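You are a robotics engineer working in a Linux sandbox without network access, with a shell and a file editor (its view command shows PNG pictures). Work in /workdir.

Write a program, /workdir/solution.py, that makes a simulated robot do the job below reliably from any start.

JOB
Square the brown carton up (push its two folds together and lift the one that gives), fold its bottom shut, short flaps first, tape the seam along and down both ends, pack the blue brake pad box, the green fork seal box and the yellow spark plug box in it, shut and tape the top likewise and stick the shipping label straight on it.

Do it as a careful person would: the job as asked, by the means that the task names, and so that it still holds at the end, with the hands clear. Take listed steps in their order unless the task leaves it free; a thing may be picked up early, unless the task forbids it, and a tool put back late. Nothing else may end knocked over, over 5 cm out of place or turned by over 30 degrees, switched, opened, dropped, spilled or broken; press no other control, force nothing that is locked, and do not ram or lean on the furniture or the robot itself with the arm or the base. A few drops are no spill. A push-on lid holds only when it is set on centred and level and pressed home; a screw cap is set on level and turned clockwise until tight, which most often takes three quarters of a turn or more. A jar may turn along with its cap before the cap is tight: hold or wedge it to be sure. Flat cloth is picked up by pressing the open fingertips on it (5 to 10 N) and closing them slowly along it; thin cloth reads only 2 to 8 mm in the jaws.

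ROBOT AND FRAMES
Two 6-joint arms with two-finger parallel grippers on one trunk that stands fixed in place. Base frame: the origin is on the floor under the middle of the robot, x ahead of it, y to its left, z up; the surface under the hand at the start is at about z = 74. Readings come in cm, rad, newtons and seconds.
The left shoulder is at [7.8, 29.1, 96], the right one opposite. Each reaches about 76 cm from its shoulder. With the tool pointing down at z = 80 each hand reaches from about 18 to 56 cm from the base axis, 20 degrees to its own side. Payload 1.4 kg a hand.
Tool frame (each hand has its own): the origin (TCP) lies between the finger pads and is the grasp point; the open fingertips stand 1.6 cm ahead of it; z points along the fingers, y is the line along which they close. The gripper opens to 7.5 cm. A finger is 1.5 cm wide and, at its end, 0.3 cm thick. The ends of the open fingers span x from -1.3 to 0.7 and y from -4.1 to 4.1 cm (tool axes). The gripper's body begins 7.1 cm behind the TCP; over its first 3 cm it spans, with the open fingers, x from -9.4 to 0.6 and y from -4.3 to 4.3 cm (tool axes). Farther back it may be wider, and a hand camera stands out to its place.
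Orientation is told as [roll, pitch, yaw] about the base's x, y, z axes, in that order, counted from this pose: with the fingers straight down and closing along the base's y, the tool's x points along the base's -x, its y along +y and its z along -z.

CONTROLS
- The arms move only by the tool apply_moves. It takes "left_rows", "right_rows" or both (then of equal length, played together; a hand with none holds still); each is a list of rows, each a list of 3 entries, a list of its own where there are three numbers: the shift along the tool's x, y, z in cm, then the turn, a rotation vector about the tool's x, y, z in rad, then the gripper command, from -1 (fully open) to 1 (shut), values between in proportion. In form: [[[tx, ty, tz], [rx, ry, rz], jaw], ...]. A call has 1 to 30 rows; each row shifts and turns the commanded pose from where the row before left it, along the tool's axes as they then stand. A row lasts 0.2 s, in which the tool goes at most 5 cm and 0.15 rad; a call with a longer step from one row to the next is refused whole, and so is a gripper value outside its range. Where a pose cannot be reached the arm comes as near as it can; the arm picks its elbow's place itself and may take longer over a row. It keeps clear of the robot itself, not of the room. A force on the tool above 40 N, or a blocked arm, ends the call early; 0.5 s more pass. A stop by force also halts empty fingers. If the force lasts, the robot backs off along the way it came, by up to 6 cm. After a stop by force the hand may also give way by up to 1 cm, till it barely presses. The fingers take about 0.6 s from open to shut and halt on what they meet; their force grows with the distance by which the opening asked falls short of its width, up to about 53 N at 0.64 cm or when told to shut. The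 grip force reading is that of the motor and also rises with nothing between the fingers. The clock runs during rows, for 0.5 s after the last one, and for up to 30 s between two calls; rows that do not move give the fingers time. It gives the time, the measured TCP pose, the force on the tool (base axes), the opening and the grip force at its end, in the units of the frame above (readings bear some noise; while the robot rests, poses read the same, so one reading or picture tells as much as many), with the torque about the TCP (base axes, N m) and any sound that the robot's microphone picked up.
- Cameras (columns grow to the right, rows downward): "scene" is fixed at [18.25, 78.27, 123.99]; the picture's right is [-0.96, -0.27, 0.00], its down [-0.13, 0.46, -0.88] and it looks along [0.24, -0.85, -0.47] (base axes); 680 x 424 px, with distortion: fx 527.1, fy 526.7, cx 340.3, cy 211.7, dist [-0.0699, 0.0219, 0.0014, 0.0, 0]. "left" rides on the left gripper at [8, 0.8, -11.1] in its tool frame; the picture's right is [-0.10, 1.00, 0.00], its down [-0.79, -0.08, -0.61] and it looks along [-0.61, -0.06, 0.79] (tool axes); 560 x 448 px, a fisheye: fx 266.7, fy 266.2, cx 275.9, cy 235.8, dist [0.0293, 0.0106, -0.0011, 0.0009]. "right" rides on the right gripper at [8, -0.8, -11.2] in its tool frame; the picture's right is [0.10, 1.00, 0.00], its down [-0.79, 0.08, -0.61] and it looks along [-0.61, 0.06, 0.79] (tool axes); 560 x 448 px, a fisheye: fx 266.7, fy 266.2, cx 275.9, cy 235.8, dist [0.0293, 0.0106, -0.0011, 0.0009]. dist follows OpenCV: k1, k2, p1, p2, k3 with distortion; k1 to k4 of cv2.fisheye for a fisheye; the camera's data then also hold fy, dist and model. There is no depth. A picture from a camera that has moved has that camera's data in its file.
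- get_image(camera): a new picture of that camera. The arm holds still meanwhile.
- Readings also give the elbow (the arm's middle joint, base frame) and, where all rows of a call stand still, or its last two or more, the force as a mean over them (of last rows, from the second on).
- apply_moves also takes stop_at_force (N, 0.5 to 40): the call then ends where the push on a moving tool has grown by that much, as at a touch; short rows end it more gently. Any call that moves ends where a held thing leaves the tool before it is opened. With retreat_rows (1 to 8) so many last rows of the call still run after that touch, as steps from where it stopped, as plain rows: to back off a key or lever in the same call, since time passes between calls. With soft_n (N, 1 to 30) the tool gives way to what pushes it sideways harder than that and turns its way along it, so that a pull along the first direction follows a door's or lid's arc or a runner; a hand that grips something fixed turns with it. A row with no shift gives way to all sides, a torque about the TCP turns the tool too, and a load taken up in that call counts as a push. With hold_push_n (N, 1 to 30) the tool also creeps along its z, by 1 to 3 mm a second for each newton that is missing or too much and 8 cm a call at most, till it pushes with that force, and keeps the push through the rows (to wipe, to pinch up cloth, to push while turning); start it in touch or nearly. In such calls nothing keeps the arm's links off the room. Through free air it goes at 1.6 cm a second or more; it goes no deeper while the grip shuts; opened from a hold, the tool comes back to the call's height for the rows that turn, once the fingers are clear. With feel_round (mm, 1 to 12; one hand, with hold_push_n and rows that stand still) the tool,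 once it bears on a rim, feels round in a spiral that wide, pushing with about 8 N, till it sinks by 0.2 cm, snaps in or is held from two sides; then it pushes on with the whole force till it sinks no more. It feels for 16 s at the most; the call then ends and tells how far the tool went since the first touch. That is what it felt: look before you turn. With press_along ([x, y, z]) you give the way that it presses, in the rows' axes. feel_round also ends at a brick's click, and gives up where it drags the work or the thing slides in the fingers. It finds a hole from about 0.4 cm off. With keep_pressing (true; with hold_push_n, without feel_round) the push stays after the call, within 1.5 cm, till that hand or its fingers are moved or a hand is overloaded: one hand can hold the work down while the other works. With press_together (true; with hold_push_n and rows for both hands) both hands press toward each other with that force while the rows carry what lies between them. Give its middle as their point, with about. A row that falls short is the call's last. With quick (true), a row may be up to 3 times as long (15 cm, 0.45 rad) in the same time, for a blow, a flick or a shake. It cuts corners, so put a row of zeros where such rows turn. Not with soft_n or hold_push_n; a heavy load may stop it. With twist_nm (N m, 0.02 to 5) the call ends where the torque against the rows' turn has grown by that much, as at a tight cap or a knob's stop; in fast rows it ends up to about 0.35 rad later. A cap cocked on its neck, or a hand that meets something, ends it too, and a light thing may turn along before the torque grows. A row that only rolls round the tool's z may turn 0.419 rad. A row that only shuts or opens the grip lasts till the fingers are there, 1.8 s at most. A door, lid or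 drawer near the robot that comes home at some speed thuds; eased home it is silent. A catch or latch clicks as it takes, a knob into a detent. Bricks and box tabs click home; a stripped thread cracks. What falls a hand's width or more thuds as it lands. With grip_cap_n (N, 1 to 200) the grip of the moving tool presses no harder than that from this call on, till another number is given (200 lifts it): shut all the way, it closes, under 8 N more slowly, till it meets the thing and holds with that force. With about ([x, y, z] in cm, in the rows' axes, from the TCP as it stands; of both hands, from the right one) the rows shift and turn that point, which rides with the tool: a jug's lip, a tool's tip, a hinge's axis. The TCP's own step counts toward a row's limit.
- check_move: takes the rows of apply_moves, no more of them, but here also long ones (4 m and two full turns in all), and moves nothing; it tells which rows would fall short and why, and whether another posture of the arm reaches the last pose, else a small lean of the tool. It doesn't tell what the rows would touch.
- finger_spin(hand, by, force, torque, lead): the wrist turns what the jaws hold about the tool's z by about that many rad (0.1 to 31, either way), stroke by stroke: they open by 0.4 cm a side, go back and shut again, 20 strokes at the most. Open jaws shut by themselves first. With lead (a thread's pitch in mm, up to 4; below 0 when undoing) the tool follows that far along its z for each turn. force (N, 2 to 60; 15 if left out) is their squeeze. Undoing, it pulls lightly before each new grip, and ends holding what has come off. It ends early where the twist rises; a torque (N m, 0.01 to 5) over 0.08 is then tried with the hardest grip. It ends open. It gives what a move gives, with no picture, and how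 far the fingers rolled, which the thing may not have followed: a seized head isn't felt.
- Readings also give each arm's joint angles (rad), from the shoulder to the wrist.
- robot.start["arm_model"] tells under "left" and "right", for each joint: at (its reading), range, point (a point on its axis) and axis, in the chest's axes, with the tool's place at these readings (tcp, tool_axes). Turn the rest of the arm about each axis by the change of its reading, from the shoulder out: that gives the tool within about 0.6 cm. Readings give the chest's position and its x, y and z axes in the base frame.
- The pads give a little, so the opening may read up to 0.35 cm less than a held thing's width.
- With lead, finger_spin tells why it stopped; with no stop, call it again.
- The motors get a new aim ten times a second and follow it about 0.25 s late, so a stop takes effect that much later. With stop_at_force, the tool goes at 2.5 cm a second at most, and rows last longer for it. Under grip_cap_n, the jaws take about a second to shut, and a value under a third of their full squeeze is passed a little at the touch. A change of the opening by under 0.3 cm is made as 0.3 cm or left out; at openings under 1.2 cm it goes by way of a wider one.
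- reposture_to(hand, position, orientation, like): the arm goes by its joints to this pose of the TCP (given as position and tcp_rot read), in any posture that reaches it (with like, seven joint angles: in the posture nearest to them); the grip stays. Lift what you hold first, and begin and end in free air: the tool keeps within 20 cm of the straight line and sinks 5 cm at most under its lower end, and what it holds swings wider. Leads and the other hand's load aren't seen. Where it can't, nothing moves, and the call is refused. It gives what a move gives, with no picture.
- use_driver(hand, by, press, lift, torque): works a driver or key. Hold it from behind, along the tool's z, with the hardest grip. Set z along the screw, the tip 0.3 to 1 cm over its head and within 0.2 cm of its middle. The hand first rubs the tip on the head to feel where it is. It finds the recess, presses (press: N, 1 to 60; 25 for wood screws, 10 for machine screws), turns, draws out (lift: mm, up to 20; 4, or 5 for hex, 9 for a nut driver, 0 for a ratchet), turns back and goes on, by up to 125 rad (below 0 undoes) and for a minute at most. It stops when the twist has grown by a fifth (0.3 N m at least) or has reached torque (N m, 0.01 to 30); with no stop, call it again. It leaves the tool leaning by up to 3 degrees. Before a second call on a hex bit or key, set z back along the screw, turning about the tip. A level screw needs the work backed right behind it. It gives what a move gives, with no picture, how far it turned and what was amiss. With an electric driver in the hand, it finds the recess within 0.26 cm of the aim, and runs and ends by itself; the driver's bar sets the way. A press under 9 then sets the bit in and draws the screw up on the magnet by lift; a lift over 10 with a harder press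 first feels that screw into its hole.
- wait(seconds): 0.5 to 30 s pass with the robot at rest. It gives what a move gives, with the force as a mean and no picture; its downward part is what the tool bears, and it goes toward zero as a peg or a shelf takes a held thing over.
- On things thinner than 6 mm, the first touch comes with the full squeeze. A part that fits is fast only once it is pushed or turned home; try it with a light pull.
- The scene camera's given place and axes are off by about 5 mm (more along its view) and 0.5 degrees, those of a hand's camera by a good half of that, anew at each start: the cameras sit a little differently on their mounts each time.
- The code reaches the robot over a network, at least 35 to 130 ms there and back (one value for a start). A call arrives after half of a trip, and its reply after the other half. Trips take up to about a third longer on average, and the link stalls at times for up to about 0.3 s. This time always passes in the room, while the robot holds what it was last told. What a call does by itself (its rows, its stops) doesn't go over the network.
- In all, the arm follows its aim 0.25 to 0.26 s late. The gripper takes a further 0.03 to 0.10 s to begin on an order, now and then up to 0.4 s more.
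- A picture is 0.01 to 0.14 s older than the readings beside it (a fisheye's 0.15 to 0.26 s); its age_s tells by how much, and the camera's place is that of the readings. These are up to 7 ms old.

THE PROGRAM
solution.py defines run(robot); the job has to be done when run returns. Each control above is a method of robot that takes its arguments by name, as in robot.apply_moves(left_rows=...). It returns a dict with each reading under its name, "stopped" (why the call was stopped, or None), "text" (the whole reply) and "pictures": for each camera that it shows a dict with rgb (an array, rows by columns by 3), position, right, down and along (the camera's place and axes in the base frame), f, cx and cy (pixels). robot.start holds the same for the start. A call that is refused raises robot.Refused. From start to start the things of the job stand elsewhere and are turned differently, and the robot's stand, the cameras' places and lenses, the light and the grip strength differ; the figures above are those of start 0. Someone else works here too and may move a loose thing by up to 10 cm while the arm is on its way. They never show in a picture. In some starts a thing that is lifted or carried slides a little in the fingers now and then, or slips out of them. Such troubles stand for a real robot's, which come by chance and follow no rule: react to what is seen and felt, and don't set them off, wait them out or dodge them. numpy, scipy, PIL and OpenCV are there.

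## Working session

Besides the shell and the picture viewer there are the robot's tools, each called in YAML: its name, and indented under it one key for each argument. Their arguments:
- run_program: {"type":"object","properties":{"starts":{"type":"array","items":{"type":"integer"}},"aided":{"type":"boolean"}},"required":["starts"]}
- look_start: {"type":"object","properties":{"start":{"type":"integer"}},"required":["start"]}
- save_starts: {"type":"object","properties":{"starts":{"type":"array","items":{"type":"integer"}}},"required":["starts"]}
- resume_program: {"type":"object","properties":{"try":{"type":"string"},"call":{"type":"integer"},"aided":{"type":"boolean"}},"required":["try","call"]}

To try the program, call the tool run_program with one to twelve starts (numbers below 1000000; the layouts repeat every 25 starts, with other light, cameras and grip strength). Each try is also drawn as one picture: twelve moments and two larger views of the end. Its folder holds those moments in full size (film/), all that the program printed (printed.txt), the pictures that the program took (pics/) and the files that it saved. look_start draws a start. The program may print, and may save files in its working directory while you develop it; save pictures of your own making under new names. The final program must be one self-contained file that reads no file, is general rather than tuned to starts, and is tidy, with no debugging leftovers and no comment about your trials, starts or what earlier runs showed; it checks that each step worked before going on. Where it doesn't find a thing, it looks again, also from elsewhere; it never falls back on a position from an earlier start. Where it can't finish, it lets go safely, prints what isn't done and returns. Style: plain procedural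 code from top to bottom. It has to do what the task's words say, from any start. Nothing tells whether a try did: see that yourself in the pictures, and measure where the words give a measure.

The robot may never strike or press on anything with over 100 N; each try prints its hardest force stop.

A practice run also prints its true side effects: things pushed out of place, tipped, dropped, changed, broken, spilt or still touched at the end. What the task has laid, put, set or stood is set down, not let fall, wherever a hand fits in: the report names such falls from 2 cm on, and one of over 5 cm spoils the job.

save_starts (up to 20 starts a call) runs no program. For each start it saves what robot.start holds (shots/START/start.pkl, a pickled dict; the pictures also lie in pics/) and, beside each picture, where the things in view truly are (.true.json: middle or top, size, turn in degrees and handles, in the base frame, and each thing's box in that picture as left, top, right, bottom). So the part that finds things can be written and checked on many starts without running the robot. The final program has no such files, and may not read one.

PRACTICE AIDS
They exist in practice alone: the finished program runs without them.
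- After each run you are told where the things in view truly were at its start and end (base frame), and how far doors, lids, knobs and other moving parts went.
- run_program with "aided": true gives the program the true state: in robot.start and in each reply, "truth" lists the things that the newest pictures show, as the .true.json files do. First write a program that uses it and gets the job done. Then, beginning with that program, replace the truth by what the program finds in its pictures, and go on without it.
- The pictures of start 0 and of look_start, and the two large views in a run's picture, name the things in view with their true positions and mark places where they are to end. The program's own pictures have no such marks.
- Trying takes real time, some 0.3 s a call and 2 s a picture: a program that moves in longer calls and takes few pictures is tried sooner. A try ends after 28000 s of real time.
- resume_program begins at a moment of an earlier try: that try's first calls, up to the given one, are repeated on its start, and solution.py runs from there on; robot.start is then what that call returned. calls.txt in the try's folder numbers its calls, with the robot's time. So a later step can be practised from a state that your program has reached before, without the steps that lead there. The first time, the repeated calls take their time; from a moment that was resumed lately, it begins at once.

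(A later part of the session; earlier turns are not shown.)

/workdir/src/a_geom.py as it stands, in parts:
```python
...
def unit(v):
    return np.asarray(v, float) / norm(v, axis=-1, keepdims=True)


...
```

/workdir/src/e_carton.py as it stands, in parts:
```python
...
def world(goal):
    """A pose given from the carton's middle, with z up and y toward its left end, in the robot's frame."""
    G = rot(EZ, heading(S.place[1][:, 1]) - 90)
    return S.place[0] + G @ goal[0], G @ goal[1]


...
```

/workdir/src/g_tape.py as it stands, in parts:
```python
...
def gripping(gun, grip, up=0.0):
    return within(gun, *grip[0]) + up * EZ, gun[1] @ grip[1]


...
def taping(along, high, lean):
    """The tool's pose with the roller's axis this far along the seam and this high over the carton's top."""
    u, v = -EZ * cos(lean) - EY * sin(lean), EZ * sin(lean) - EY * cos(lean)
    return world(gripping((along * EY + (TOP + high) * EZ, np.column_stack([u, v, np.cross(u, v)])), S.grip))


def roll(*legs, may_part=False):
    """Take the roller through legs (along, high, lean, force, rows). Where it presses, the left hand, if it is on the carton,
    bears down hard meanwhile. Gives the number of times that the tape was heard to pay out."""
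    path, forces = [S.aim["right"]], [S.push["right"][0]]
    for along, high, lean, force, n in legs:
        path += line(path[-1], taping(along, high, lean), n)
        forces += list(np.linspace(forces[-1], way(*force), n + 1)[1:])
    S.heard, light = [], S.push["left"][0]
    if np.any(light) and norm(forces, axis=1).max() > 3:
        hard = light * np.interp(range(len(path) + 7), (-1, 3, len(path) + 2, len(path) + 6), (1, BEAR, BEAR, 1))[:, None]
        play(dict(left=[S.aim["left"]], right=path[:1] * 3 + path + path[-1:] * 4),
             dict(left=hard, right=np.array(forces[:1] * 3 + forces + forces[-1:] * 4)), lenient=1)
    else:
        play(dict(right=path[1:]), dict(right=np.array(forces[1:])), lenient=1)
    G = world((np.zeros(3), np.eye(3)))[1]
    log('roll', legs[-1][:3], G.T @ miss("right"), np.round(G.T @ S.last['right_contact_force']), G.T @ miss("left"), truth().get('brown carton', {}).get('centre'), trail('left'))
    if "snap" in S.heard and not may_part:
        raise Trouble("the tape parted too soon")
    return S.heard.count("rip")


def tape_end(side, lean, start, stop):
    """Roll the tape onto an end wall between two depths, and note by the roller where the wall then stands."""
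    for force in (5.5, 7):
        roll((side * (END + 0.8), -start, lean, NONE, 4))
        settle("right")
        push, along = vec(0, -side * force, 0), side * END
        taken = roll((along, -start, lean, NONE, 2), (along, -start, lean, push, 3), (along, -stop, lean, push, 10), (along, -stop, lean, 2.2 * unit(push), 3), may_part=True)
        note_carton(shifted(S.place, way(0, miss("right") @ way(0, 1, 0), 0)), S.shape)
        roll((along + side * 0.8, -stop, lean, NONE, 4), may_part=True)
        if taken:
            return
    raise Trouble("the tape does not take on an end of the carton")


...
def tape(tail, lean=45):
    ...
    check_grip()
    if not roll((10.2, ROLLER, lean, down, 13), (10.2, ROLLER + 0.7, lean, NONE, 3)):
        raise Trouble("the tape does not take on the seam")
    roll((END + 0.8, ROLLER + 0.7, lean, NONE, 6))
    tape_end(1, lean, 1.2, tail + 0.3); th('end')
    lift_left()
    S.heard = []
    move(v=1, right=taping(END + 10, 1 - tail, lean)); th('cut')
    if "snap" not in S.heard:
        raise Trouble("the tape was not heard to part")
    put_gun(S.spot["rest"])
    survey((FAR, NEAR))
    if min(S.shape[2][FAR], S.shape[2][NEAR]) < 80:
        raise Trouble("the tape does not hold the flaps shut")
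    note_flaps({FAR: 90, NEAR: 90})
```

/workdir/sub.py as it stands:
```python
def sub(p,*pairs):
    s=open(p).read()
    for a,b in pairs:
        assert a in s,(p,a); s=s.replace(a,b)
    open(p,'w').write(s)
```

```bash
cd /workdir && python3 - <<'E'
from sub import sub
sub('src/g_tape.py',
('''far along the seam and this high over the carton's top."""
    u, v = -EZ * cos(lean) - EY * sin(lean), EZ * sin(lean) - EY * cos(lean)
    return world(gripping((along * EY + (TOP + high) * EZ, np.column_stack([u, v, np.cross(u, v)])), S.grip))''',
'''far along the seam and this high over the carton's top.
    At the ends the roller turns to lie flat on the walls."""
    u, v = -EZ * cos(lean) - EY * sin(lean), EZ * sin(lean) - EY * cos(lean)
    skew = np.clip(88.5 - S.shape[0], -3.5, 2) * np.clip((abs(along) - 10.2) / 2, 0, 1)
    return world(gripping((along * EY + (TOP + high) * EZ, rot(EZ, skew) @ np.column_stack([u, v, np.cross(u, v)])), S.grip))'''),
("def roll(*legs, may_part=False):","def roll(*legs):"),
(' in S.heard and not may_part:',' in S.heard:'),
("2.2 * unit(push), 3), may_part=True)","2.2 * unit(push), 3))"),
("NONE, 4), may_part=True)","NONE, 4))"))
E
./go.sh - home; cat src/h_pack.py
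```

```text
# ---------------------------------------------------------------- packing

# The hand just fits the carton, so each box is gripped off its middle and has its own place on the floor.
# Grip: the tool's pitch, and how far the box's middle is ahead of the fingertips.
# Place: of the fingertips across and along the carton and over its floor, and the hand's lean.
GRIPS = {"blue": (3, 3.5), "green": (-12, -2.7), "yellow": (-5, 1.5)}
PLACES = {"blue": (3.0, -1.2, 2.2, 13), "green": (2.8, 1.9, 2.7, 14), "yellow": (-2.1, 0.2, 2.4, 3)}
FLOOR = TABLE + 0.8


def note_label(x):
    S.spot["label"], S.room["feeder"] = x, carried(upright(*x, 0), [block((-3.5, 8.6), (-6, 6), (TABLE, LABEL_HIGH))])
    S.room["label"] = carried(upright(*x, LABEL_HIGH), [block((-5.8, 0), (-3.9, 3.9), (-0.3, 0.1))])


def seek_supplies(x, y):
    """Find the tray and the label's feeder round a place."""
    tray = label = None
    for how in ((14, 32, 20), (10, 34, 50), (18, 30, -10)):
        cams = [watch("left", corners(block((x - 16, x + 20), (y - 14, y + 14), (TABLE, TABLE + 4))), *how)]
        tray = tray or find_tray(cams, around(x, y, 30))
        label = find_label(cams, around(x + 12, y, 26)) if label is None else label
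        if tray is not None and label is not None:
            S.room["tray"], S.room["boxes"] = [tray], [(tray[0] + EZ, tray[1], tray[2] + (-1.5, -1.5, 1))]
            return note_label(label)
    raise Trouble("the tray and the label were not both found")


def footing(x):
    """The axes of a box at x, y and heading, on the tray or on the bench."""
    return upright(*x, TRAY_FLOOR if clearance(vec(*x[:2], TRAY_FLOOR)[None], S.room["tray"])[0] < 0 else TABLE)


def note_box(name, x, size):
    S.spot[name], S.size[name], S.room[name] = x, size, [(*shifted(footing(x), size[2] / 2 * EZ), size / 2)]


def seek_box(name):
    """Look for a box where it should lie, then farther afield. Its neighbours are noted too."""
    x, y = S.spot.get(name, S.room["tray"][0][0])[:2]
    near, unseen = "left" if y > -8 else "right", list(BOXES)[list(BOXES).index(name):]
    for hand, reach, turned in ((near, 10, 0), (near, 14, 35), (other(near), 16, 0), (near, 22, -30), (near, 22, 10)):
        travel(other(hand), PARK[other(hand)])
        cam = watch(hand, corners(block((x - reach, x + reach), (y - reach, y + reach), (TABLE, TABLE))), 10, 15 + reach / 2, turned)
        for each, found in [(each, find_box(cam, each, around(x, y, reach + 14))) for each in unseen]:
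            if found:
                note_box(each, *found)
                unseen.remove(each)
        if name not in unseen and all(each in S.room for each in unseen):
            return S.room.pop("boxes", None)
    if name in unseen:
        raise Trouble(f"the {name} box was not found")


def holding(x, grip, up=0.0):
    return at(within(footing(x), -grip[1], 0, 1.2 + up), tool(x[2], grip[0]), TIP)


def box_gap(name):
    return min(OPEN, S.size[name][1] + 2.2)


def facing(hand, name, x, grip):
    """How freely a hand grips a box at x, y and heading from its better end, and the heading for that."""
    blocks, ends = surroundings(name, "tray", "boxes"), (vec(*x), x + vec(0, 0, 180))
    return max(((min(ease(hand, holding(x, grip, up), blocks, box_gap(name)) for up in (0, 5)), x) for x in ends), key=lambda end: end[0])


def take_box(hand, name, grip):
    was = facing(hand, name, S.spot[name], grip)[1]
    make_room(hand, holding(was, grip, 5), holding(was, grip))
    approach(hand, holding(was, grip, 5), box_gap(name))
    find = lambda cam: find_box(cam, name, around(*was[:2], 12), footing(was)[0][2])
    x, size = find(look(hand)) or find(watch(hand, corners(*S.room[name]), 14, 13, 20)) or (None, None)
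    if x is None or size[1] != S.size[name][1] or norm(x[:2] - was[:2]) > 2 or abs(wrap(x[2] - was[2], 180)) > 15:
        raise Trouble(f"the {name} box has moved")
    x[2] = was[2] + wrap(x[2] - was[2], 180); log('again', x - was)
    note_box(name, x, size)
    travel(hand, holding(x, grip, 5), box_gap(name))
    for up in (size[2] - 0.4, 0):
        move(v=0.8, **{hand: holding(x, grip, up)})
        if miss(hand)[2] > 0.9:
            raise Trouble(f"a finger has come down on the {name} box")
        settle(hand)
    if not shut(hand, 30, size[1] - 0.6, size[1] + 0.4):
        raise Trouble(f"the {name} box is not between the fingers")
    (p, R), S.grip = holding(x, grip), grip
    points = (filled([corners(*S.room.pop(name))], 1.5) - p) @ R
    carry(hand, name, points, (BOXES[name][2], points.mean(0)))
    move(v=1, **{hand: holding(x, grip, 5)}); th('box', [hand]); log(*[(k, t['centre'], t.get('yaw'), t.get('tilt')) for k, t in truth().items() if name in k])
    settle(hand)


def stopover(hand, name, grip):
    """Where a hand can set a box down so that the right hand can take it for packing, and how freely."""
    size, things = S.size[name], [b for each, blocks in S.room.items() if each not in ("table", "tray", name) for b in blocks]
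    edge, (tray, axes, half) = corners(*S.room["table"])[:, 0].min(), S.room["tray"][0]
    blocks = surroundings("tray", name)

    def judge(x):
        points = within(footing(x), 0, 0, 0.5) + np.array([(a, b, 0) for a in (-1, -0.3, 0.3, 1) for b in (-1, 1)]) * size / 2 @ footing(x)[1].T
        out = (np.abs((points - tray) @ axes) - half)[:, :2].max(1)
        yield max(out.min() - 1, -out.max() - 1) / 1.2
        yield (points[:, 0].min() - edge - 4) / 2
        yield (clearance(points, things).min() - 1) / 1.5
        yield min(ease(hand, holding(x, grip, up), blocks, box_gap(name), touching=True) for up in (0.5, 5)) + 0.3
        yield facing("right", name, x, GRIPS[name])[0]

    seeds = [vec(*tray[:2], 0) + offset for offset in ((-2, -7, -20), (-4, -18, -20), (-8, -16, -70))]
    seeds += [vec(*S.place[0][:2], 0) + offset for offset in ((-2, -26, -20), (-8, -20, -50)) if hand == "right"]
    return max((choose(judge, seed, (5, 5, 25), 300, 0.05) for seed in seeds), key=lambda found: found[1])


def hand_on(hand, name):
    x, worst = stopover(hand, name, S.grip); log('hand on', x, worst)
    if worst < -0.2:
        raise Trouble(f"there is no room to set the {name} box down")
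    make_room(hand, holding(x, S.grip, 4))
    approach(hand, holding(x, S.grip, 4))
    move(v=0.5, **{hand: holding(x, S.grip)}, push={hand: -1.5 * EZ}); th('put', [hand])
    if miss(hand)[2] > 1.3:
        S.room["hindrance"] = [(*footing(x), S.size[name] / 2)]
        raise Trouble(f"the {name} box has come down on something")
    carry(hand, None)
    note_box(name, x, S.size[name])
    stay(hand, n=4, push={hand: np.zeros(3)}, gap={hand: box_gap(name)})
    move(v=1.5, **{hand: holding(x, S.grip, 5)})


def stowing(name, high):
    """The right hand's pose with its fingertips this high over the carton's floor, on the way to a box's place."""
    across, along, _, lean = PLACES[name]
    across, lean = (np.interp(high, (5, 10), ends) for ends in ((across, 1.8), (lean, 13)))
    return world(at(vec(across, along, FLOOR + high - S.place[0][2]), rot(EY, -lean) @ tool(-90, GRIPS[name][0]), TIP))


def is_packed(name):
    """Does the carton's floor show the box's colour?"""
    floor = np.array([world((vec(a, b, -2), np.eye(3)))[0] for a in np.arange(-6.5, 7, 0.5) for b in np.arange(-10, 10.5, 0.5)])
    for back, turned in ((1, 0), (7, -60)):
        cam = watch("right", floor[::40], back, 30, turned)
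        log("packed", name, [round(float(sample(paint(cam, n), project(cam, floor)).sum() / 4), 1) for n in BOXES])
        if sample(paint(cam, name), project(cam, floor)).sum() > 16:
            return True
    return False


def stow(name):
    """Lower the box into the carton and let go of it just over the floor."""
    make_room("right", stowing(name, 21))
    approach("right", stowing(name, 21))
    confirm(2.5)
    move(v=1, right=stowing(name, 20))
    settle("right")
    for top, low in ((20, 9), (9, 5), (5, PLACES[name][2])):
        play(dict(right=[stowing(name, high) for high in np.linspace(top, low, 12)[1:]])); th('in%d' % low, ['right'])
        if norm(miss("right")) > 1.5:
            play(dict(right=[stowing(name, high) for high in np.linspace(low, 21, 16)[1:]]))
            raise Trouble("the hand does not go into the carton")
        settle("right", rounds=1)
    log(*[(k, t['centre'], t.get('yaw'), t.get('tilt')) for k, t in truth().items() if name in k])
    carry("right", None)
    stay("right", n=5, gap=dict(right=opening("right") + 0.7))
    play(dict(right=[stowing(name, high) for high in np.linspace(PLACES[name][2], 21, 20)[1:]])); th('out', ['right'])


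def pack(name):
    """Put a box in the carton; where the right hand cannot take it as it lies, it is first set down elsewhere."""
    if not any(S.thing.values()):
        to_work()
        if name in S.spot and norm(S.spot[name][:2] - S.place[0][:2]) < 16 and is_packed(name):
            return
        seek_box(name)
        if facing("right", name, S.spot[name], GRIPS[name])[0] < 0.4:
            ways = {hand: choose(lambda p: [facing(hand, name, S.spot[name], (p[0], 0))[0]], (22,), (10,), 40) for hand in HANDS}
            grips = {hand: ((pitch, 0), free) for hand, ((pitch,), free) in ways.items()}
            hand = max(HANDS[::-1], key=lambda hand: grips[hand][1] if grips[hand][1] < 0 else min(0.75, grips[hand][1], stopover(hand, name, grips[hand][0])[1])); log('ways', hand, grips)
            take_box(hand, name, grips[hand][0])
    for hand in HANDS:
        if S.thing[hand] and (hand, S.grip) != ("right", GRIPS[name]):
            hand_on(hand, name)
    if not S.thing["right"]:
        take_box("right", name, GRIPS[name])
    stow(name)
    S.spot[name] = vec(*S.place[0][:2], 0)
    if not is_packed(name):
        raise Trouble(f"the {name} box is not in the carton")
```

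run_program:
  starts: [316,319,320,321,322,323,324,325,326,328,334,338]
  aided: true

```text
start 316: the program ran to its end; ended at 1987 s after 1093 calls; force stops 0; side effects: none; picture: runs/126_start316/film.png
truly, at the start (base frame, cm): brown carton middle [47.7, -10.6, 74.2], turned -92.0 degrees; blue brake pad box middle [39.5, 24.0, 75.8], turned -2.0 degrees; brown carton inside top [43.2, -10.5, 81.8], turned -92.0 degrees; green fork seal box middle [38.8, 9.1, 75.7], turned -3.0 degrees; yellow spark plug box middle [39.7, 16.5, 75.7], turned 0.0 degrees; shipping label middle [59.9, 14.9, 81.5], turned -90.0 degrees; brown carton front bottom flap middle [38.8, -10.3, 74.2], turned to 0.0 degrees (shut 90.0, open 0.0); brown carton left bottom flap middle [39.3, -6.8, 74.8], turned to 0.0 degrees (shut 90.0, open 0.0); brown carton back bottom flap middle [38.2, -25.3, 75.1], turned to 0.0 degrees (shut 90.0, open 0.0); orange spares tray middle [39.3, 16.5, 74.7], turned -92.0 degrees; brown carton left wall middle [47.8, -7.1, 74.8], turned to 2.0 degrees (shut 90.0, open 0.0); brown carton right bottom flap middle [38.5, -28.8, 74.4], turned to -0.0 degrees (shut 90.0, open 0.0); brown carton back wall middle [47.1, -25.6, 75.1], turned to 178.0 degrees (shut 90.0, open 0.0); brown carton left top flap middle [56.3, -7.5, 74.8], turned to 0.0 degrees (shut 90.0, open 0.0); brown carton front top flap middle [56.5, -11.0, 74.2], turned to 0.0 degrees (shut 90.0, open 0.0); brown carton back top flap middle [56.0, -26.0, 75.1], turned to 0.0 degrees (shut 90.0, open 0.0)
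truly, at the end (base frame, cm): brown carton middle [51.4, -18.4, 79.2], turned -59.0 degrees; shipping label middle [42.9, -23.6, 84.5], turned -148.0 degrees; brown carton back top flap middle [41.9, -25.0, 84.3], turned to 90.3 degrees (shut 90.0, open 0.0); brown carton back wall middle [38.6, -26.9, 79.2], turned to 92.6 degrees (shut 90.0, open 0.0); brown carton right top flap middle [48.7, -29.1, 83.9], turned to 90.0 degrees (shut 90.0, open 0.0); red tape gun middle [47.6, -54.0, 76.9], turned 17.0 degrees; brown carton right wall middle [50.8, -32.2, 79.2], turned to 87.4 degrees (shut 90.0, open 0.0); orange spares tray middle [39.3, 16.5, 74.7], turned -92.0 degrees; brown carton left top flap middle [41.4, -16.3, 83.9], turned to 90.2 degrees (shut 90.0, open 0.0); brown carton back bottom flap middle [41.9, -25.0, 74.2], turned to 90.0 degrees (shut 90.0, open 0.0); brown carton front top flap middle [48.2, -20.4, 84.3], turned to 90.2 degrees (shut 90.0, open 0.0); brown carton left wall middle [39.2, -13.1, 79.2], turned to 87.4 degrees (shut 90.0, open 0.0); brown carton front bottom flap middle [48.2, -20.4, 74.2], turned to 90.0 degrees (shut 90.0, open 0.0)
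truly, parts that move: brown carton front bottom flap turns from 90 (shut) to 0 (open) degrees: 0 at the start, -2.4 to 90.4 on the way, 90 at the end; brown carton left bottom flap turns from 90 (shut) to 0 (open) degrees: 0 at the start, -0.3 to 158.5 on the way, 89.7 at the end; brown carton back bottom flap turns from 90 (shut) to 0 (open) degrees: 0 at the start, -1.6 to 90.4 on the way, 90 at the end; brown carton left wall turns from 90 (shut) to 0 (open) degrees: 2 at the start, 2 to 132.5 on the way, 87.4 at the end; brown carton right bottom flap turns from 90 (shut) to 0 (open) degrees: -0 at the start, -0 to 154.9 on the way, 89.7 at the end; brown carton back wall turns from 90 (shut) to 0 (open) degrees: 178 at the start, 47.5 to 178 on the way, 92.6 at the end; brown carton left top flap turns from 90 (shut) to 0 (open) degrees: 0 at the start, 0 to 149.3 on the way, 90.2 at the end; brown carton front top flap turns from 90 (shut) to 0 (open) degrees: 0 at the start, 0 to 90.3 on the way, 90.2 at the end

start 319: the program ran to its end; ended at 2022 s after 1061 calls; force stops 1, the hardest at 40 N; side effects: none; picture: runs/126_start319/film.png
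truly, at the start (base frame, cm): brown carton middle [47.2, -20.9, 74.2], turned -91.0 degrees; blue brake pad box middle [44.1, 4.5, 75.8], turned -174.0 degrees; brown carton inside top [42.7, -20.8, 81.8], turned -91.0 degrees; green fork seal box middle [42.8, 19.4, 75.7], turned -175.0 degrees; yellow spark plug box middle [42.9, 11.9, 75.7], turned -172.0 degrees; shipping label middle [58.6, 1.4, 81.5], turned -78.0 degrees; brown carton left bottom flap middle [38.8, -17.2, 74.8], turned to 0.0 degrees (shut 90.0, open 0.0); brown carton front bottom flap middle [38.3, -20.7, 74.2], turned to 0.0 degrees (shut 90.0, open 0.0); brown carton left wall middle [47.3, -17.4, 74.8], turned to 2.0 degrees (shut 90.0, open 0.0); brown carton back bottom flap middle [38.0, -35.7, 75.1], turned to 0.0 degrees (shut 90.0, open 0.0); brown carton right bottom flap middle [38.4, -39.2, 74.4], turned to -0.0 degrees (shut 90.0, open 0.0); brown carton back wall middle [46.9, -35.9, 75.1], turned to 178.0 degrees (shut 90.0, open 0.0); brown carton left top flap middle [55.8, -17.5, 74.8], turned to 0.0 degrees (shut 90.0, open 0.0); brown carton front top flap middle [56.1, -21.1, 74.2], turned to 0.0 degrees (shut 90.0, open 0.0); brown carton right wall middle [46.9, -39.4, 74.4], turned to 2.0 degrees (shut 90.0, open 0.0); brown carton back top flap middle [55.8, -36.0, 75.1], turned to 0.0 degrees (shut 90.0, open 0.0)
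truly, at the end (base frame, cm): brown carton middle [51.6, -17.7, 79.2], turned -58.0 degrees; shipping label middle [42.6, -23.5, 84.5], turned -148.0 degrees; brown carton back top flap middle [42.2, -24.4, 84.3], turned to 90.3 degrees (shut 90.0, open 0.0); brown carton back wall middle [38.9, -26.4, 79.2], turned to 92.6 degrees (shut 90.0, open 0.0); brown carton right top flap middle [49.0, -28.3, 83.9], turned to 90.0 degrees (shut 90.0, open 0.0); brown carton right wall middle [51.2, -31.5, 79.2], turned to 87.4 degrees (shut 90.0, open 0.0); red tape gun middle [48.0, -56.8, 76.9], turned 1.0 degrees; brown carton left top flap middle [41.4, -15.7, 83.9], turned to 90.3 degrees (shut 90.0, open 0.0); brown carton front top flap middle [48.3, -19.7, 84.3], turned to 90.2 degrees (shut 90.0, open 0.0); brown carton back bottom flap middle [42.2, -24.4, 74.2], turned to 90.0 degrees (shut 90.0, open 0.0); brown carton left wall middle [39.3, -12.6, 79.2], turned to 87.4 degrees (shut 90.0, open 0.0); orange spares tray middle [43.3, 12.0, 74.7], turned 96.0 degrees; brown carton left bottom flap middle [41.4, -15.7, 74.5], turned to 89.7 degrees (shut 90.0, open 0.0)
truly, parts that move: brown carton left bottom flap turns from 90 (shut) to 0 (open) degrees: 0 at the start, -0.3 to 154.9 on the way, 89.7 at the end; brown carton front bottom flap turns from 90 (shut) to 0 (open) degrees: 0 at the start, -2.8 to 90.4 on the way, 90 at the end; brown carton left wall turns from 90 (shut) to 0 (open) degrees: 2 at the start, 2 to 133.1 on the way, 87.4 at the end; brown carton back bottom flap turns from 90 (shut) to 0 (open) degrees: 0 at the start, 0 to 90.4 on the way, 90 at the end; brown carton right bottom flap turns from 90 (shut) to 0 (open) degrees: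 -0 at the start, -0 to 155.6 on the way, 89.7 at the end; brown carton back wall turns from 90 (shut) to 0 (open) degrees: 178 at the start, 46.9 to 178 on the way, 92.6 at the end; brown carton left top flap turns from 90 (shut) to 0 (open) degrees: 0 at the start, 0 to 149.3 on the way, 90.3 at the end; brown carton front top flap turns from 90 (shut) to 0 (open) degrees: 0 at the start, 0 to 90.3 on the way, 90.2 at the end

start 320: the program ran to its end; ended at 1932 s after 1039 calls; force stops 0; side effects: none; picture: runs/126_start320/film.png
truly, at the start (base frame, cm): brown carton middle [48.0, -12.0, 74.2], turned -90.0 degrees; blue brake pad box middle [40.8, 15.8, 75.8], turned -178.0 degrees; brown carton inside top [43.5, -12.0, 81.8], turned -90.0 degrees; green fork seal box middle [40.5, 30.7, 75.7], turned -179.0 degrees; yellow spark plug box middle [40.1, 23.3, 75.7], turned -177.0 degrees; shipping label middle [56.3, 10.3, 81.5], turned -92.0 degrees; brown carton left bottom flap middle [39.5, -8.5, 74.8], turned to 0.0 degrees (shut 90.0, open 0.0); orange spares tray middle [40.5, 23.3, 74.7], turned 92.0 degrees; brown carton front bottom flap middle [39.1, -12.0, 74.2], turned to 0.0 degrees (shut 90.0, open 0.0); brown carton back bottom flap middle [39.1, -27.0, 75.1], turned to 0.0 degrees (shut 90.0, open 0.0); brown carton left wall middle [48.0, -8.5, 74.8], turned to 2.0 degrees (shut 90.0, open 0.0); brown carton right bottom flap middle [39.5, -30.5, 74.4], turned to -0.0 degrees (shut 90.0, open 0.0); brown carton back wall middle [48.0, -27.0, 75.1], turned to 178.0 degrees (shut 90.0, open 0.0); label feeder middle [58.9, 10.3, 77.7], turned -92.0 degrees; brown carton right wall middle [48.0, -30.5,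 74.4], turned to 2.0 degrees (shut 90.0, open 0.0); brown carton left top flap middle [56.5, -8.5, 74.8], turned to 0.0 degrees (shut 90.0, open 0.0)
truly, at the end (base frame, cm): brown carton middle [52.4, -17.9, 79.2], turned -60.0 degrees; shipping label middle [43.6, -23.0, 84.5], turned -150.0 degrees; brown carton back top flap middle [42.7, -24.2, 84.3], turned to 90.3 degrees (shut 90.0, open 0.0); brown carton back wall middle [39.4, -26.0, 79.2], turned to 92.5 degrees (shut 90.0, open 0.0); brown carton right top flap middle [49.4, -28.5, 83.9], turned to 90.1 degrees (shut 90.0, open 0.0); orange spares tray middle [40.5, 23.3, 74.7], turned 92.0 degrees; brown carton right wall middle [51.4, -31.7, 79.2], turned to 87.5 degrees (shut 90.0, open 0.0); brown carton left top flap middle [42.4, -15.5, 83.8], turned to 91.1 degrees (shut 90.0, open 0.0); brown carton front top flap middle [49.1, -19.8, 84.3], turned to 90.2 degrees (shut 90.0, open 0.0); red tape gun middle [51.8, -54.6, 76.9], turned 10.0 degrees; brown carton left wall middle [40.4, -12.3, 79.2], turned to 87.5 degrees (shut 90.0, open 0.0)
truly, parts that move: brown carton left bottom flap turns from 90 (shut) to 0 (open) degrees: 0 at the start, 0 to 156.9 on the way, 89.7 at the end; brown carton front bottom flap turns from 90 (shut) to 0 (open) degrees: 0 at the start, -2.5 to 90.5 on the way, 90 at the end; brown carton back bottom flap turns from 90 (shut) to 0 (open) degrees: 0 at the start, 0 to 90.4 on the way, 90 at the end; brown carton left wall turns from 90 (shut) to 0 (open) degrees: 2 at the start, 2 to 133.2 on the way, 87.5 at the end; brown carton right bottom flap turns from 90 (shut) to 0 (open) degrees: -0 at the start, -0 to 158.1 on the way, 89.7 at the end; brown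 carton back wall turns from 90 (shut) to 0 (open) degrees: 178 at the start, 46.8 to 178 on the way, 92.5 at the end; brown carton right wall turns from 90 (shut) to 0 (open) degrees: 2 at the start, 2 to 133.2 on the way, 87.5 at the end; brown carton left top flap turns from 90 (shut) to 0 (open) degrees: 0 at the start, 0 to 150.2 on the way, 91.1 at the end

start 321: the program ran to its end; ended at 2315 s after 1202 calls; force stops 1, the hardest at 40 N; side effects: none; picture: runs/126_start321/film.png
truly, at the start (base frame, cm): brown carton middle [52.8, -16.2, 74.2], turned -89.0 degrees; blue brake pad box middle [39.2, 14.4, 75.8], turned 93.0 degrees; brown carton inside top [48.3, -16.2, 81.8], turned -89.0 degrees; green fork seal box middle [54.1, 14.8, 75.7], turned 92.0 degrees; yellow spark plug box middle [46.7, 15.1, 75.7], turned 94.0 degrees; shipping label middle [65.0, 7.5, 81.5], turned -90.0 degrees; brown carton front bottom flap middle [43.9, -16.3, 74.2], turned to 0.0 degrees (shut 90.0, open 0.0); brown carton left bottom flap middle [44.3, -12.7, 74.8], turned to 0.0 degrees (shut 90.0, open 0.0); brown carton back bottom flap middle [44.1, -31.2, 75.1], turned to 0.0 degrees (shut 90.0, open 0.0); brown carton right bottom flap middle [44.5, -34.8, 74.4], turned to -0.0 degrees (shut 90.0, open 0.0); brown carton left wall middle [52.7, -12.6, 74.8], turned to 2.0 degrees (shut 90.0, open 0.0); brown carton back wall middle [53.0, -31.1, 75.1], turned to 178.0 degrees (shut 90.0, open 0.0); brown carton right wall middle [53.0, -34.7, 74.4], turned to 2.0 degrees (shut 90.0, open 0.0); brown carton left top flap middle [61.2, -12.5, 74.8], turned to 0.0 degrees (shut 90.0, open 0.0); brown carton front top flap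 middle [61.7, -16.0, 74.2], turned to 0.0 degrees (shut 90.0, open 0.0); brown carton back top flap middle [61.8, -31.0, 75.1], turned to 0.0 degrees (shut 90.0, open 0.0)
truly, at the end (base frame, cm): brown carton middle [54.1, -20.3, 79.2], turned -54.0 degrees; shipping label middle [46.0, -26.6, 84.5], turned -143.0 degrees; brown carton back top flap middle [45.1, -27.6, 84.3], turned to 90.3 degrees (shut 90.0, open 0.0); brown carton back wall middle [42.0, -29.9, 79.2], turned to 92.1 degrees (shut 90.0, open 0.0); brown carton right top flap middle [52.3, -31.1, 83.9], turned to 90.0 degrees (shut 90.0, open 0.0); brown carton left top flap middle [43.8, -19.1, 83.9], turned to 90.7 degrees (shut 90.0, open 0.0); brown carton back bottom flap middle [45.1, -27.6, 74.2], turned to 90.0 degrees (shut 90.0, open 0.0); brown carton front top flap middle [51.0, -22.6, 84.3], turned to 90.2 degrees (shut 90.0, open 0.0); brown carton right wall middle [54.7, -34.1, 79.2], turned to 87.9 degrees (shut 90.0, open 0.0); brown carton left wall middle [41.4, -16.1, 79.2], turned to 87.9 degrees (shut 90.0, open 0.0); orange spares tray middle [46.7, 14.7, 74.7], turned 3.0 degrees; red tape gun middle [55.9, -59.5, 76.9], turned 5.0 degrees
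truly, parts that move: brown carton front bottom flap turns from 90 (shut) to 0 (open) degrees: 0 at the start, -2.5 to 90.5 on the way, 90 at the end; brown carton left bottom flap turns from 90 (shut) to 0 (open) degrees: 0 at the start, -0.5 to 157.8 on the way, 89.7 at the end; brown carton back bottom flap turns from 90 (shut) to 0 (open) degrees: 0 at the start, 0 to 90.4 on the way, 90 at the end; brown carton right bottom flap turns from 90 (shut) to 0 (open) degrees: -0 at the start, -0 to 154.9 on the way, 89.7 at the end; brown carton left wall turns from 90 (shut) to 0 (open) degrees: 2 at the start, 2 to 135 on the way, 87.9 at the end; brown carton back wall turns from 90 (shut) to 0 (open) degrees: 178 at the start, 45 to 178 on the way, 92.1 at the end; brown carton right wall turns from 90 (shut) to 0 (open) degrees: 2 at the start, 2 to 135 on the way, 87.9 at the end; brown carton left top flap turns from 90 (shut) to 0 (open) degrees: 0 at the start, 0 to 150.2 on the way, 90.7 at the end

start 322: the program ran to its end; ended at 2050 s after 1123 calls; force stops 0; side effects: none; picture: runs/126_start322/film.png
truly, at the start (base frame, cm): brown carton middle [48.0, -17.0, 74.2], turned -90.0 degrees; blue brake pad box middle [45.0, 9.4, 75.8], turned -156.0 degrees; brown carton inside top [43.5, -17.0, 81.8], turned -90.0 degrees; green fork seal box middle [39.2, 23.1, 75.7], turned -157.0 degrees; yellow spark plug box middle [41.6, 16.0, 75.7], turned -155.0 degrees; shipping label middle [59.6, 12.7, 81.5], turned -91.0 degrees; brown carton left bottom flap middle [39.5, -13.5, 74.8], turned to 0.0 degrees (shut 90.0, open 0.0); brown carton front bottom flap middle [39.1, -17.0, 74.2], turned to 0.0 degrees (shut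 90.0, open 0.0); brown carton left wall middle [48.0, -13.5, 74.8], turned to 2.0 degrees (shut 90.0, open 0.0); brown carton back bottom flap middle [39.1, -32.0, 75.1], turned to 0.0 degrees (shut 90.0, open 0.0); brown carton right bottom flap middle [39.5, -35.5, 74.4], turned to -0.0 degrees (shut 90.0, open 0.0); brown carton back wall middle [48.0, -32.0, 75.1], turned to 178.0 degrees (shut 90.0, open 0.0); brown carton left top flap middle [56.5, -13.5, 74.8], turned to 0.0 degrees (shut 90.0, open 0.0); brown carton front top flap middle [56.9, -17.0, 74.2], turned to 0.0 degrees (shut 90.0, open 0.0); brown carton right wall middle [48.0, -35.5, 74.4], turned to 2.0 degrees (shut 90.0, open 0.0); brown carton back top flap middle [56.9, -32.0, 75.1], turned to 0.0 degrees (shut 90.0, open 0.0)
truly, at the end (base frame, cm): brown carton middle [51.6, -16.7, 79.2], turned -57.0 degrees; shipping label middle [43.1, -22.5, 84.5], turned -147.0 degrees; brown carton back top flap middle [42.2, -23.4, 84.3], turned to 90.3 degrees (shut 90.0, open 0.0); brown carton back wall middle [39.0, -25.5, 79.2], turned to 92.4 degrees (shut 90.0, open 0.0); brown carton right top flap middle [49.1, -27.3, 83.9], turned to 90.1 degrees (shut 90.0, open 0.0); brown carton right wall middle [51.3, -30.5, 79.2], turned to 87.6 degrees (shut 90.0, open 0.0); brown carton left top flap middle [41.4, -14.8, 83.9], turned to 90.3 degrees (shut 90.0, open 0.0); brown carton front top flap middle [48.4, -18.7, 84.3], turned to 90.2 degrees (shut 90.0, open 0.0); brown carton back bottom flap middle [42.2, -23.4, 74.2], turned to 90.0 degrees (shut 90.0, open 0.0); red tape gun middle [51.1, -52.7, 76.9], turned 5.0 degrees; orange spares tray middle [42.0, 16.2, 74.7], turned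 114.0 degrees; brown carton left wall middle [39.2, -11.7, 79.2], turned to 87.6 degrees (shut 90.0, open 0.0)
truly, parts that move: brown carton left bottom flap turns from 90 (shut) to 0 (open) degrees: 0 at the start, 0 to 155.9 on the way, 89.7 at the end; brown carton front bottom flap turns from 90 (shut) to 0 (open) degrees: 0 at the start, -1.8 to 90.4 on the way, 90 at the end; brown carton left wall turns from 90 (shut) to 0 (open) degrees: 2 at the start, 2 to 135 on the way, 87.6 at the end; brown carton back bottom flap turns from 90 (shut) to 0 (open) degrees: 0 at the start, 0 to 90.5 on the way, 90 at the end; brown carton right bottom flap turns from 90 (shut) to 0 (open) degrees: -0 at the start, -0 to 156.7 on the way, 89.7 at the end; brown carton back wall turns from 90 (shut) to 0 (open) degrees: 178 at the start, 45 to 178 on the way, 92.4 at the end; brown carton left top flap turns from 90 (shut) to 0 (open) degrees: 0 at the start, 0 to 149.2 on the way, 90.3 at the end; brown carton front top flap turns from 90 (shut) to 0 (open) degrees: 0 at the start, 0 to 90.3 on the way, 90.2 at the end

start 323: the program ran to its end; ended at 2086 s after 1148 calls; force stops 0; side effects: none; picture: runs/126_start323/film.png
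truly, at the start (base frame, cm): brown carton middle [48.0, -7.0, 74.2], turned -90.0 degrees; blue brake pad box middle [42.2, 16.3, 75.8], turned 170.0 degrees; brown carton inside top [43.5, -7.0, 81.8], turned -90.0 degrees; green fork seal box middle [45.1, 31.0, 75.7], turned 169.0 degrees; yellow spark plug box middle [43.1, 23.8, 75.7], turned 171.0 degrees; shipping label middle [59.8, 17.1, 81.5], turned -87.0 degrees; brown carton left bottom flap middle [39.5, -3.5, 74.8], turned to 0.0 degrees (shut 90.0, open 0.0); brown carton front bottom flap middle [39.1, -7.0, 74.2], turned to 0.0 degrees (shut 90.0, open 0.0); brown carton back bottom flap middle [39.1, -22.0, 75.1], turned to 0.0 degrees (shut 90.0, open 0.0); brown carton left wall middle [48.0, -3.5, 74.8], turned to 2.0 degrees (shut 90.0, open 0.0); brown carton back wall middle [48.0, -22.0, 75.1], turned to 178.0 degrees (shut 90.0, open 0.0); brown carton left top flap middle [56.5, -3.5, 74.8], turned to 0.0 degrees (shut 90.0, open 0.0); brown carton front top flap middle [56.9, -7.0, 74.2], turned to 0.0 degrees (shut 90.0, open 0.0); brown carton back top flap middle [56.9, -22.0, 75.1], turned to 0.0 degrees (shut 90.0, open 0.0); orange spares tray middle [43.5, 23.7, 74.7], turned 80.0 degrees; label feeder middle [62.4, 17.3, 77.7], turned -87.0 degrees
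truly, at the end (base frame, cm): brown carton middle [51.3, -18.1, 79.2], turned -58.0 degrees; shipping label middle [42.6, -23.9, 84.5], turned -148.0 degrees; brown carton back top flap middle [41.8, -24.8, 84.3], turned to 90.3 degrees (shut 90.0, open 0.0); brown carton back wall middle [38.6, -26.9, 79.2], turned to 92.6 degrees (shut 90.0, open 0.0); brown carton right top flap middle [48.7, -28.8, 83.9], turned to 90.1 degrees (shut 90.0, open 0.0); orange spares tray middle [43.5, 23.7, 74.7], turned 80.0 degrees; brown carton right wall middle [50.9, -32.0, 79.2], turned to 87.4 degrees (shut 90.0, open 0.0); brown carton left top flap middle [41.1, -16.2, 83.9], turned to 90.4 degrees (shut 90.0, open 0.0); brown carton front top flap middle [48.0, -20.2, 84.3], turned to 90.2 degrees (shut 90.0, open 0.0); red tape gun middle [51.8, -51.5, 76.9], turned 20.0 degrees; brown carton left wall middle [39.0, -13.0, 79.2], turned to 87.4 degrees (shut 90.0, open 0.0)
truly, parts that move: brown carton left bottom flap turns from 90 (shut) to 0 (open) degrees: 0 at the start, 0 to 157 on the way, 89.7 at the end; brown carton front bottom flap turns from 90 (shut) to 0 (open) degrees: 0 at the start, -2.4 to 90.4 on the way, 90 at the end; brown carton back bottom flap turns from 90 (shut) to 0 (open) degrees: 0 at the start, 0 to 90.4 on the way, 90 at the end; brown carton left wall turns from 90 (shut) to 0 (open) degrees: 2 at the start, 2 to 135 on the way, 87.4 at the end; brown carton back wall turns from 90 (shut) to 0 (open) degrees: 178 at the start, 45 to 178 on the way, 92.6 at the end; brown carton left top flap turns from 90 (shut) to 0 (open) degrees: 0 at the start, 0 to 149.4 on the way, 90.4 at the end; brown carton front top flap turns from 90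 (shut) to 0 (open) degrees: 0 at the start, 0 to 90.3 on the way, 90.2 at the end; brown carton back top flap turns from 90 (shut) to 0 (open) degrees: 0 at the start, -0.7 to 90.4 on the way, 90.3 at the end

start 324: the program ran to its end; ended at 2024 s after 1056 calls; force stops 0; side effects: none; picture: runs/126_start324/film.png
truly, at the start (base frame, cm): brown carton middle [43.0, -12.0, 74.2], turned -90.0 degrees; blue brake pad box middle [34.2, 21.2, 75.8], turned 4.0 degrees; brown carton inside top [38.5, -12.0, 81.8], turned -90.0 degrees; green fork seal box middle [35.0, 6.3, 75.7], turned 3.0 degrees; yellow spark plug box middle [35.2, 13.7, 75.7], turned 6.0 degrees; shipping label middle [54.3, 16.4, 81.5], turned -62.0 degrees; brown carton left bottom flap middle [34.5, -8.5, 74.8], turned to 0.0 degrees (shut 90.0, open 0.0); brown carton front bottom flap middle [34.1, -12.0, 74.2], turned to 0.0 degrees (shut 90.0, open 0.0); brown carton back bottom flap middle [34.1, -27.0, 75.1], turned to 0.0 degrees (shut 90.0, open 0.0); brown carton left wall middle [43.0, -8.5, 74.8], turned to 2.0 degrees (shut 90.0, open 0.0); brown carton back wall middle [43.0, -27.0, 75.1], turned to 178.0 degrees (shut 90.0, open 0.0); brown carton left top flap middle [51.5, -8.5, 74.8], turned to 0.0 degrees (shut 90.0, open 0.0); brown carton front top flap middle [51.9, -12.0, 74.2], turned to 0.0 degrees (shut 90.0, open 0.0); brown carton back top flap middle [51.9, -27.0, 75.1], turned to 0.0 degrees (shut 90.0, open 0.0); orange spares tray middle [34.8, 13.7, 74.7], turned -86.0 degrees
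truly, at the end (base frame, cm): brown carton middle [51.2, -18.8, 79.2], turned -58.0 degrees; shipping label middle [42.5, -24.4, 84.5], turned -148.0 degrees; brown carton back top flap middle [41.6, -25.3, 84.3], turned to 90.3 degrees (shut 90.0, open 0.0); brown carton back wall middle [38.4, -27.3, 79.2], turned to 92.2 degrees (shut 90.0, open 0.0); brown carton right top flap middle [48.5, -29.4, 83.9], turned to 90.1 degrees (shut 90.0, open 0.0); red tape gun middle [45.2, -50.7, 76.9], turned 3.0 degrees; brown carton right wall middle [50.6, -32.6, 79.2], turned to 87.8 degrees (shut 90.0, open 0.0); orange spares tray middle [34.8, 13.7, 74.7], turned -86.0 degrees; brown carton left top flap middle [41.0, -16.7, 83.8], turned to 91.1 degrees (shut 90.0, open 0.0); brown carton front top flap middle [47.9, -20.8, 84.3], turned to 90.2 degrees (shut 90.0, open 0.0); brown carton left wall middle [38.9, -13.5, 79.2], turned to 87.8 degrees (shut 90.0, open 0.0); label feeder middle [56.6, 17.7, 77.7], turned -61.0 degrees
truly, parts that move: brown carton left bottom flap turns from 90 (shut) to 0 (open) degrees: 0 at the start, 0 to 156.4 on the way, 89.7 at the end; brown carton front bottom flap turns from 90 (shut) to 0 (open) degrees: 0 at the start, -2.6 to 90.5 on the way, 90 at the end; brown carton back bottom flap turns from 90 (shut) to 0 (open) degrees: 0 at the start, 0 to 90.4 on the way, 90 at the end; brown carton left wall turns from 90 (shut) to 0 (open) degrees: 2 at the start, 2 to 134.2 on the way, 87.8 at the end; brown carton back wall turns from 90 (shut) to 0 (open) degrees: 178 at the start, 45.8 to 178 on the way, 92.2 at the end; brown carton left top flap turns from 90 (shut) to 0 (open) degrees: 0 at the start, 0 to 150.3 on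 the way, 91.1 at the end; brown carton front top flap turns from 90 (shut) to 0 (open) degrees: 0 at the start, 0 to 90.4 on the way, 90.2 at the end; brown carton back top flap turns from 90 (shut) to 0 (open) degrees: 0 at the start, -1 to 90.4 on the way, 90.3 at the end

start 325: the program ran to its end; ended at 791 s after 410 calls; force stops 0; side effects: none; picture: runs/126_start325/film.png
truly, at the start (base frame, cm): brown carton middle [43.0, -7.0, 74.2], turned -90.0 degrees; blue brake pad box middle [37.5, 28.9, 75.8], turned 10.0 degrees; brown carton inside top [38.5, -7.0, 81.8], turned -90.0 degrees; green fork seal box middle [39.8, 14.1, 75.7], turned 9.0 degrees; yellow spark plug box middle [39.2, 21.5, 75.7], turned 11.0 degrees; shipping label middle [54.8, 21.4, 81.5], turned -84.0 degrees; brown carton front bottom flap middle [34.1, -7.0, 74.2], turned to 0.0 degrees (shut 90.0, open 0.0); brown carton left bottom flap middle [34.5, -3.5, 74.8], turned to 0.0 degrees (shut 90.0, open 0.0); orange spares tray middle [38.8, 21.5, 74.7], turned -80.0 degrees; brown carton left wall middle [43.0, -3.5, 74.8], turned to 2.0 degrees (shut 90.0, open 0.0); brown carton back bottom flap middle [34.1, -22.0, 75.1], turned to 0.0 degrees (shut 90.0, open 0.0); brown carton back wall middle [43.0, -22.0, 75.1], turned to 178.0 degrees (shut 90.0, open 0.0); brown carton right bottom flap middle [34.5, -25.5, 74.4], turned to -0.0 degrees (shut 90.0, open 0.0); brown carton left top flap middle [51.5, -3.5, 74.8], turned to 0.0 degrees (shut 90.0, open 0.0); brown carton right wall middle [43.0, -25.5, 74.4], turned to 2.0 degrees (shut 90.0, open 0.0); brown carton front top flap middle [51.9, -7.0, 74.2], turned to 0.0 degrees (shut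 90.0, open 0.0)
truly, at the end (base frame, cm): brown carton middle [45.4, -25.8, 89.5], turned -23.0 degrees; blue brake pad box middle [37.5, 28.9, 75.8], turned 10.0 degrees; green fork seal box middle [39.8, 14.1, 75.7], turned 9.0 degrees; yellow spark plug box middle [39.2, 21.5, 75.7], turned 11.0 degrees; shipping label middle [54.8, 21.4, 81.5], turned -84.0 degrees; brown carton front top flap middle [41.9, -34.0, 89.5], turned to 0.5 degrees (shut 90.0, open 0.0); brown carton front bottom flap middle [48.9, -17.7, 89.6], turned to -1.0 degrees (shut 90.0, open 0.0); brown carton left bottom flap middle [40.8, -18.9, 82.0], turned to 91.9 degrees (shut 90.0, open 0.0); brown carton left top flap middle [32.1, -29.3, 81.8], turned to 0.2 degrees (shut 90.0, open 0.0); brown carton left wall middle [35.5, -21.5, 81.8], turned to 87.4 degrees (shut 90.0, open 0.0); brown carton right top flap middle [52.6, -38.2, 81.9], turned to -0.0 degrees (shut 90.0, open 0.0); brown carton right wall middle [56.0, -30.4, 81.8], turned to 87.4 degrees (shut 90.0, open 0.0); brown carton back top flap middle [42.5, -34.2, 74.2], turned to 1.0 degrees (shut 90.0, open 0.0); brown carton back wall middle [46.0, -26.1, 74.2], turned to 92.6 degrees (shut 90.0, open 0.0); brown carton right bottom flap middle [58.7, -22.4, 81.8], turned to 10.0 degrees (shut 90.0, open 0.0); brown carton back bottom flap middle [49.5, -17.9, 74.2], turned to -0.0 degrees (shut 90.0, open 0.0)
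truly, parts that move: brown carton front bottom flap turns from 90 (shut) to 0 (open) degrees: 0 at the start, -1 to 2.9 on the way, -1 at the end; brown carton left bottom flap turns from 90 (shut) to 0 (open) degrees: 0 at the start, -0.2 to 153.7 on the way, 91.9 at the end; brown carton left wall turns from 90 (shut) to 0 (open) degrees: 2 at the start, 2 to 135 on the way, 87.4 at the end; brown carton back bottom flap turns from 90 (shut) to 0 (open) degrees: 0 at the start, -1.4 to 0 on the way, -0 at the end; brown carton back wall turns from 90 (shut) to 0 (open) degrees: 178 at the start, 45 to 178 on the way, 92.6 at the end; brown carton right bottom flap turns from 90 (shut) to 0 (open) degrees: -0 at the start, -1.2 to 31.7 on the way, 10 at the end; brown carton left top flap turns from 90 (shut) to 0 (open) degrees: 0 at the start, 0 to 0.2 on the way, 0.2 at the end; brown carton right wall turns from 90 (shut) to 0 (open) degrees: 2 at the start, 2 to 135 on the way, 87.4 at the end
FAILED folded the carton was not found

start 326: the program ran to its end; ended at 2058 s after 1102 calls; force stops 0; side effects: none; picture: runs/126_start326/film.png
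truly, at the start (base frame, cm): brown carton middle [48.0, -12.0, 74.2], turned -90.0 degrees; blue brake pad box middle [46.6, 25.2, 75.8], turned -9.0 degrees; brown carton inside top [43.5, -12.0, 81.8], turned -90.0 degrees; green fork seal box middle [43.9, 10.5, 75.7], turned -10.0 degrees; yellow spark plug box middle [45.8, 17.7, 75.7], turned -8.0 degrees; shipping label middle [59.9, 13.0, 81.5], turned -90.0 degrees; brown carton left bottom flap middle [39.5, -8.5, 74.8], turned to 0.0 degrees (shut 90.0, open 0.0); brown carton front bottom flap middle [39.1, -12.0, 74.2], turned to 0.0 degrees (shut 90.0, open 0.0); brown carton left wall middle [48.0, -8.5, 74.8], turned to 2.0 degrees (shut 90.0, open 0.0); brown carton back bottom flap middle [39.1, -27.0, 75.1], turned to 0.0 degrees (shut 90.0, open 0.0); brown carton right bottom flap middle [39.5, -30.5, 74.4], turned to -0.0 degrees (shut 90.0, open 0.0); brown carton back wall middle [48.0, -27.0, 75.1], turned to 178.0 degrees (shut 90.0, open 0.0); brown carton left top flap middle [56.5, -8.5, 74.8], turned to 0.0 degrees (shut 90.0, open 0.0); brown carton front top flap middle [56.9, -12.0, 74.2], turned to 0.0 degrees (shut 90.0, open 0.0); brown carton right wall middle [48.0, -30.5, 74.4], turned to 2.0 degrees (shut 90.0, open 0.0); orange spares tray middle [45.4, 17.8, 74.7], turned -99.0 degrees
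truly, at the end (base frame, cm): brown carton middle [51.7, -17.2, 79.2], turned -59.0 degrees; shipping label middle [43.0, -22.6, 84.5], turned -148.0 degrees; brown carton back top flap middle [42.2, -23.8, 84.3], turned to 90.3 degrees (shut 90.0, open 0.0); brown carton back wall middle [38.9, -25.7, 79.2], turned to 92.6 degrees (shut 90.0, open 0.0); brown carton right top flap middle [49.0, -27.9, 83.9], turned to 90.1 degrees (shut 90.0, open 0.0); brown carton right wall middle [51.1, -31.1, 79.2], turned to 87.4 degrees (shut 90.0, open 0.0); brown carton left top flap middle [41.6, -15.1, 83.9], turned to 90.3 degrees (shut 90.0, open 0.0); brown carton front top flap middle [48.4, -19.2, 84.3], turned to 90.2 degrees (shut 90.0, open 0.0); brown carton back bottom flap middle [42.2, -23.8, 74.2], turned to 90.0 degrees (shut 90.0, open 0.0); orange spares tray middle [45.4, 17.8, 74.7], turned -99.0 degrees; red tape gun middle [53.2, -53.0, 76.9], turned -21.0 degrees; brown carton left wall middle [39.5, -11.9, 79.2], turned to 87.4 degrees (shut 90.0, open 0.0)
truly, parts that move: brown carton left bottom flap turns from 90 (shut) to 0 (open) degrees: 0 at the start, 0 to 155.6 on the way, 89.7 at the end; brown carton front bottom flap turns from 90 (shut) to 0 (open) degrees: 0 at the start, -2.9 to 90.4 on the way, 90 at the end; brown carton left wall turns from 90 (shut) to 0 (open) degrees: 2 at the start, 2 to 135 on the way, 87.4 at the end; brown carton back bottom flap turns from 90 (shut) to 0 (open) degrees: 0 at the start, 0 to 90.4 on the way, 90 at the end; brown carton right bottom flap turns from 90 (shut) to 0 (open) degrees: -0 at the start, -0 to 154.9 on the way, 89.7 at the end; brown carton back wall turns from 90 (shut) to 0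 (open) degrees: 178 at the start, 45 to 178 on the way, 92.6 at the end; brown carton left top flap turns from 90 (shut) to 0 (open) degrees: 0 at the start, 0 to 149.3 on the way, 90.3 at the end; brown carton front top flap turns from 90 (shut) to 0 (open) degrees: 0 at the start, 0 to 90.3 on the way, 90.2 at the end

start 328: the program ran to its end; ended at 940 s after 498 calls; force stops 0; side effects: none; picture: runs/126_start328/film.png
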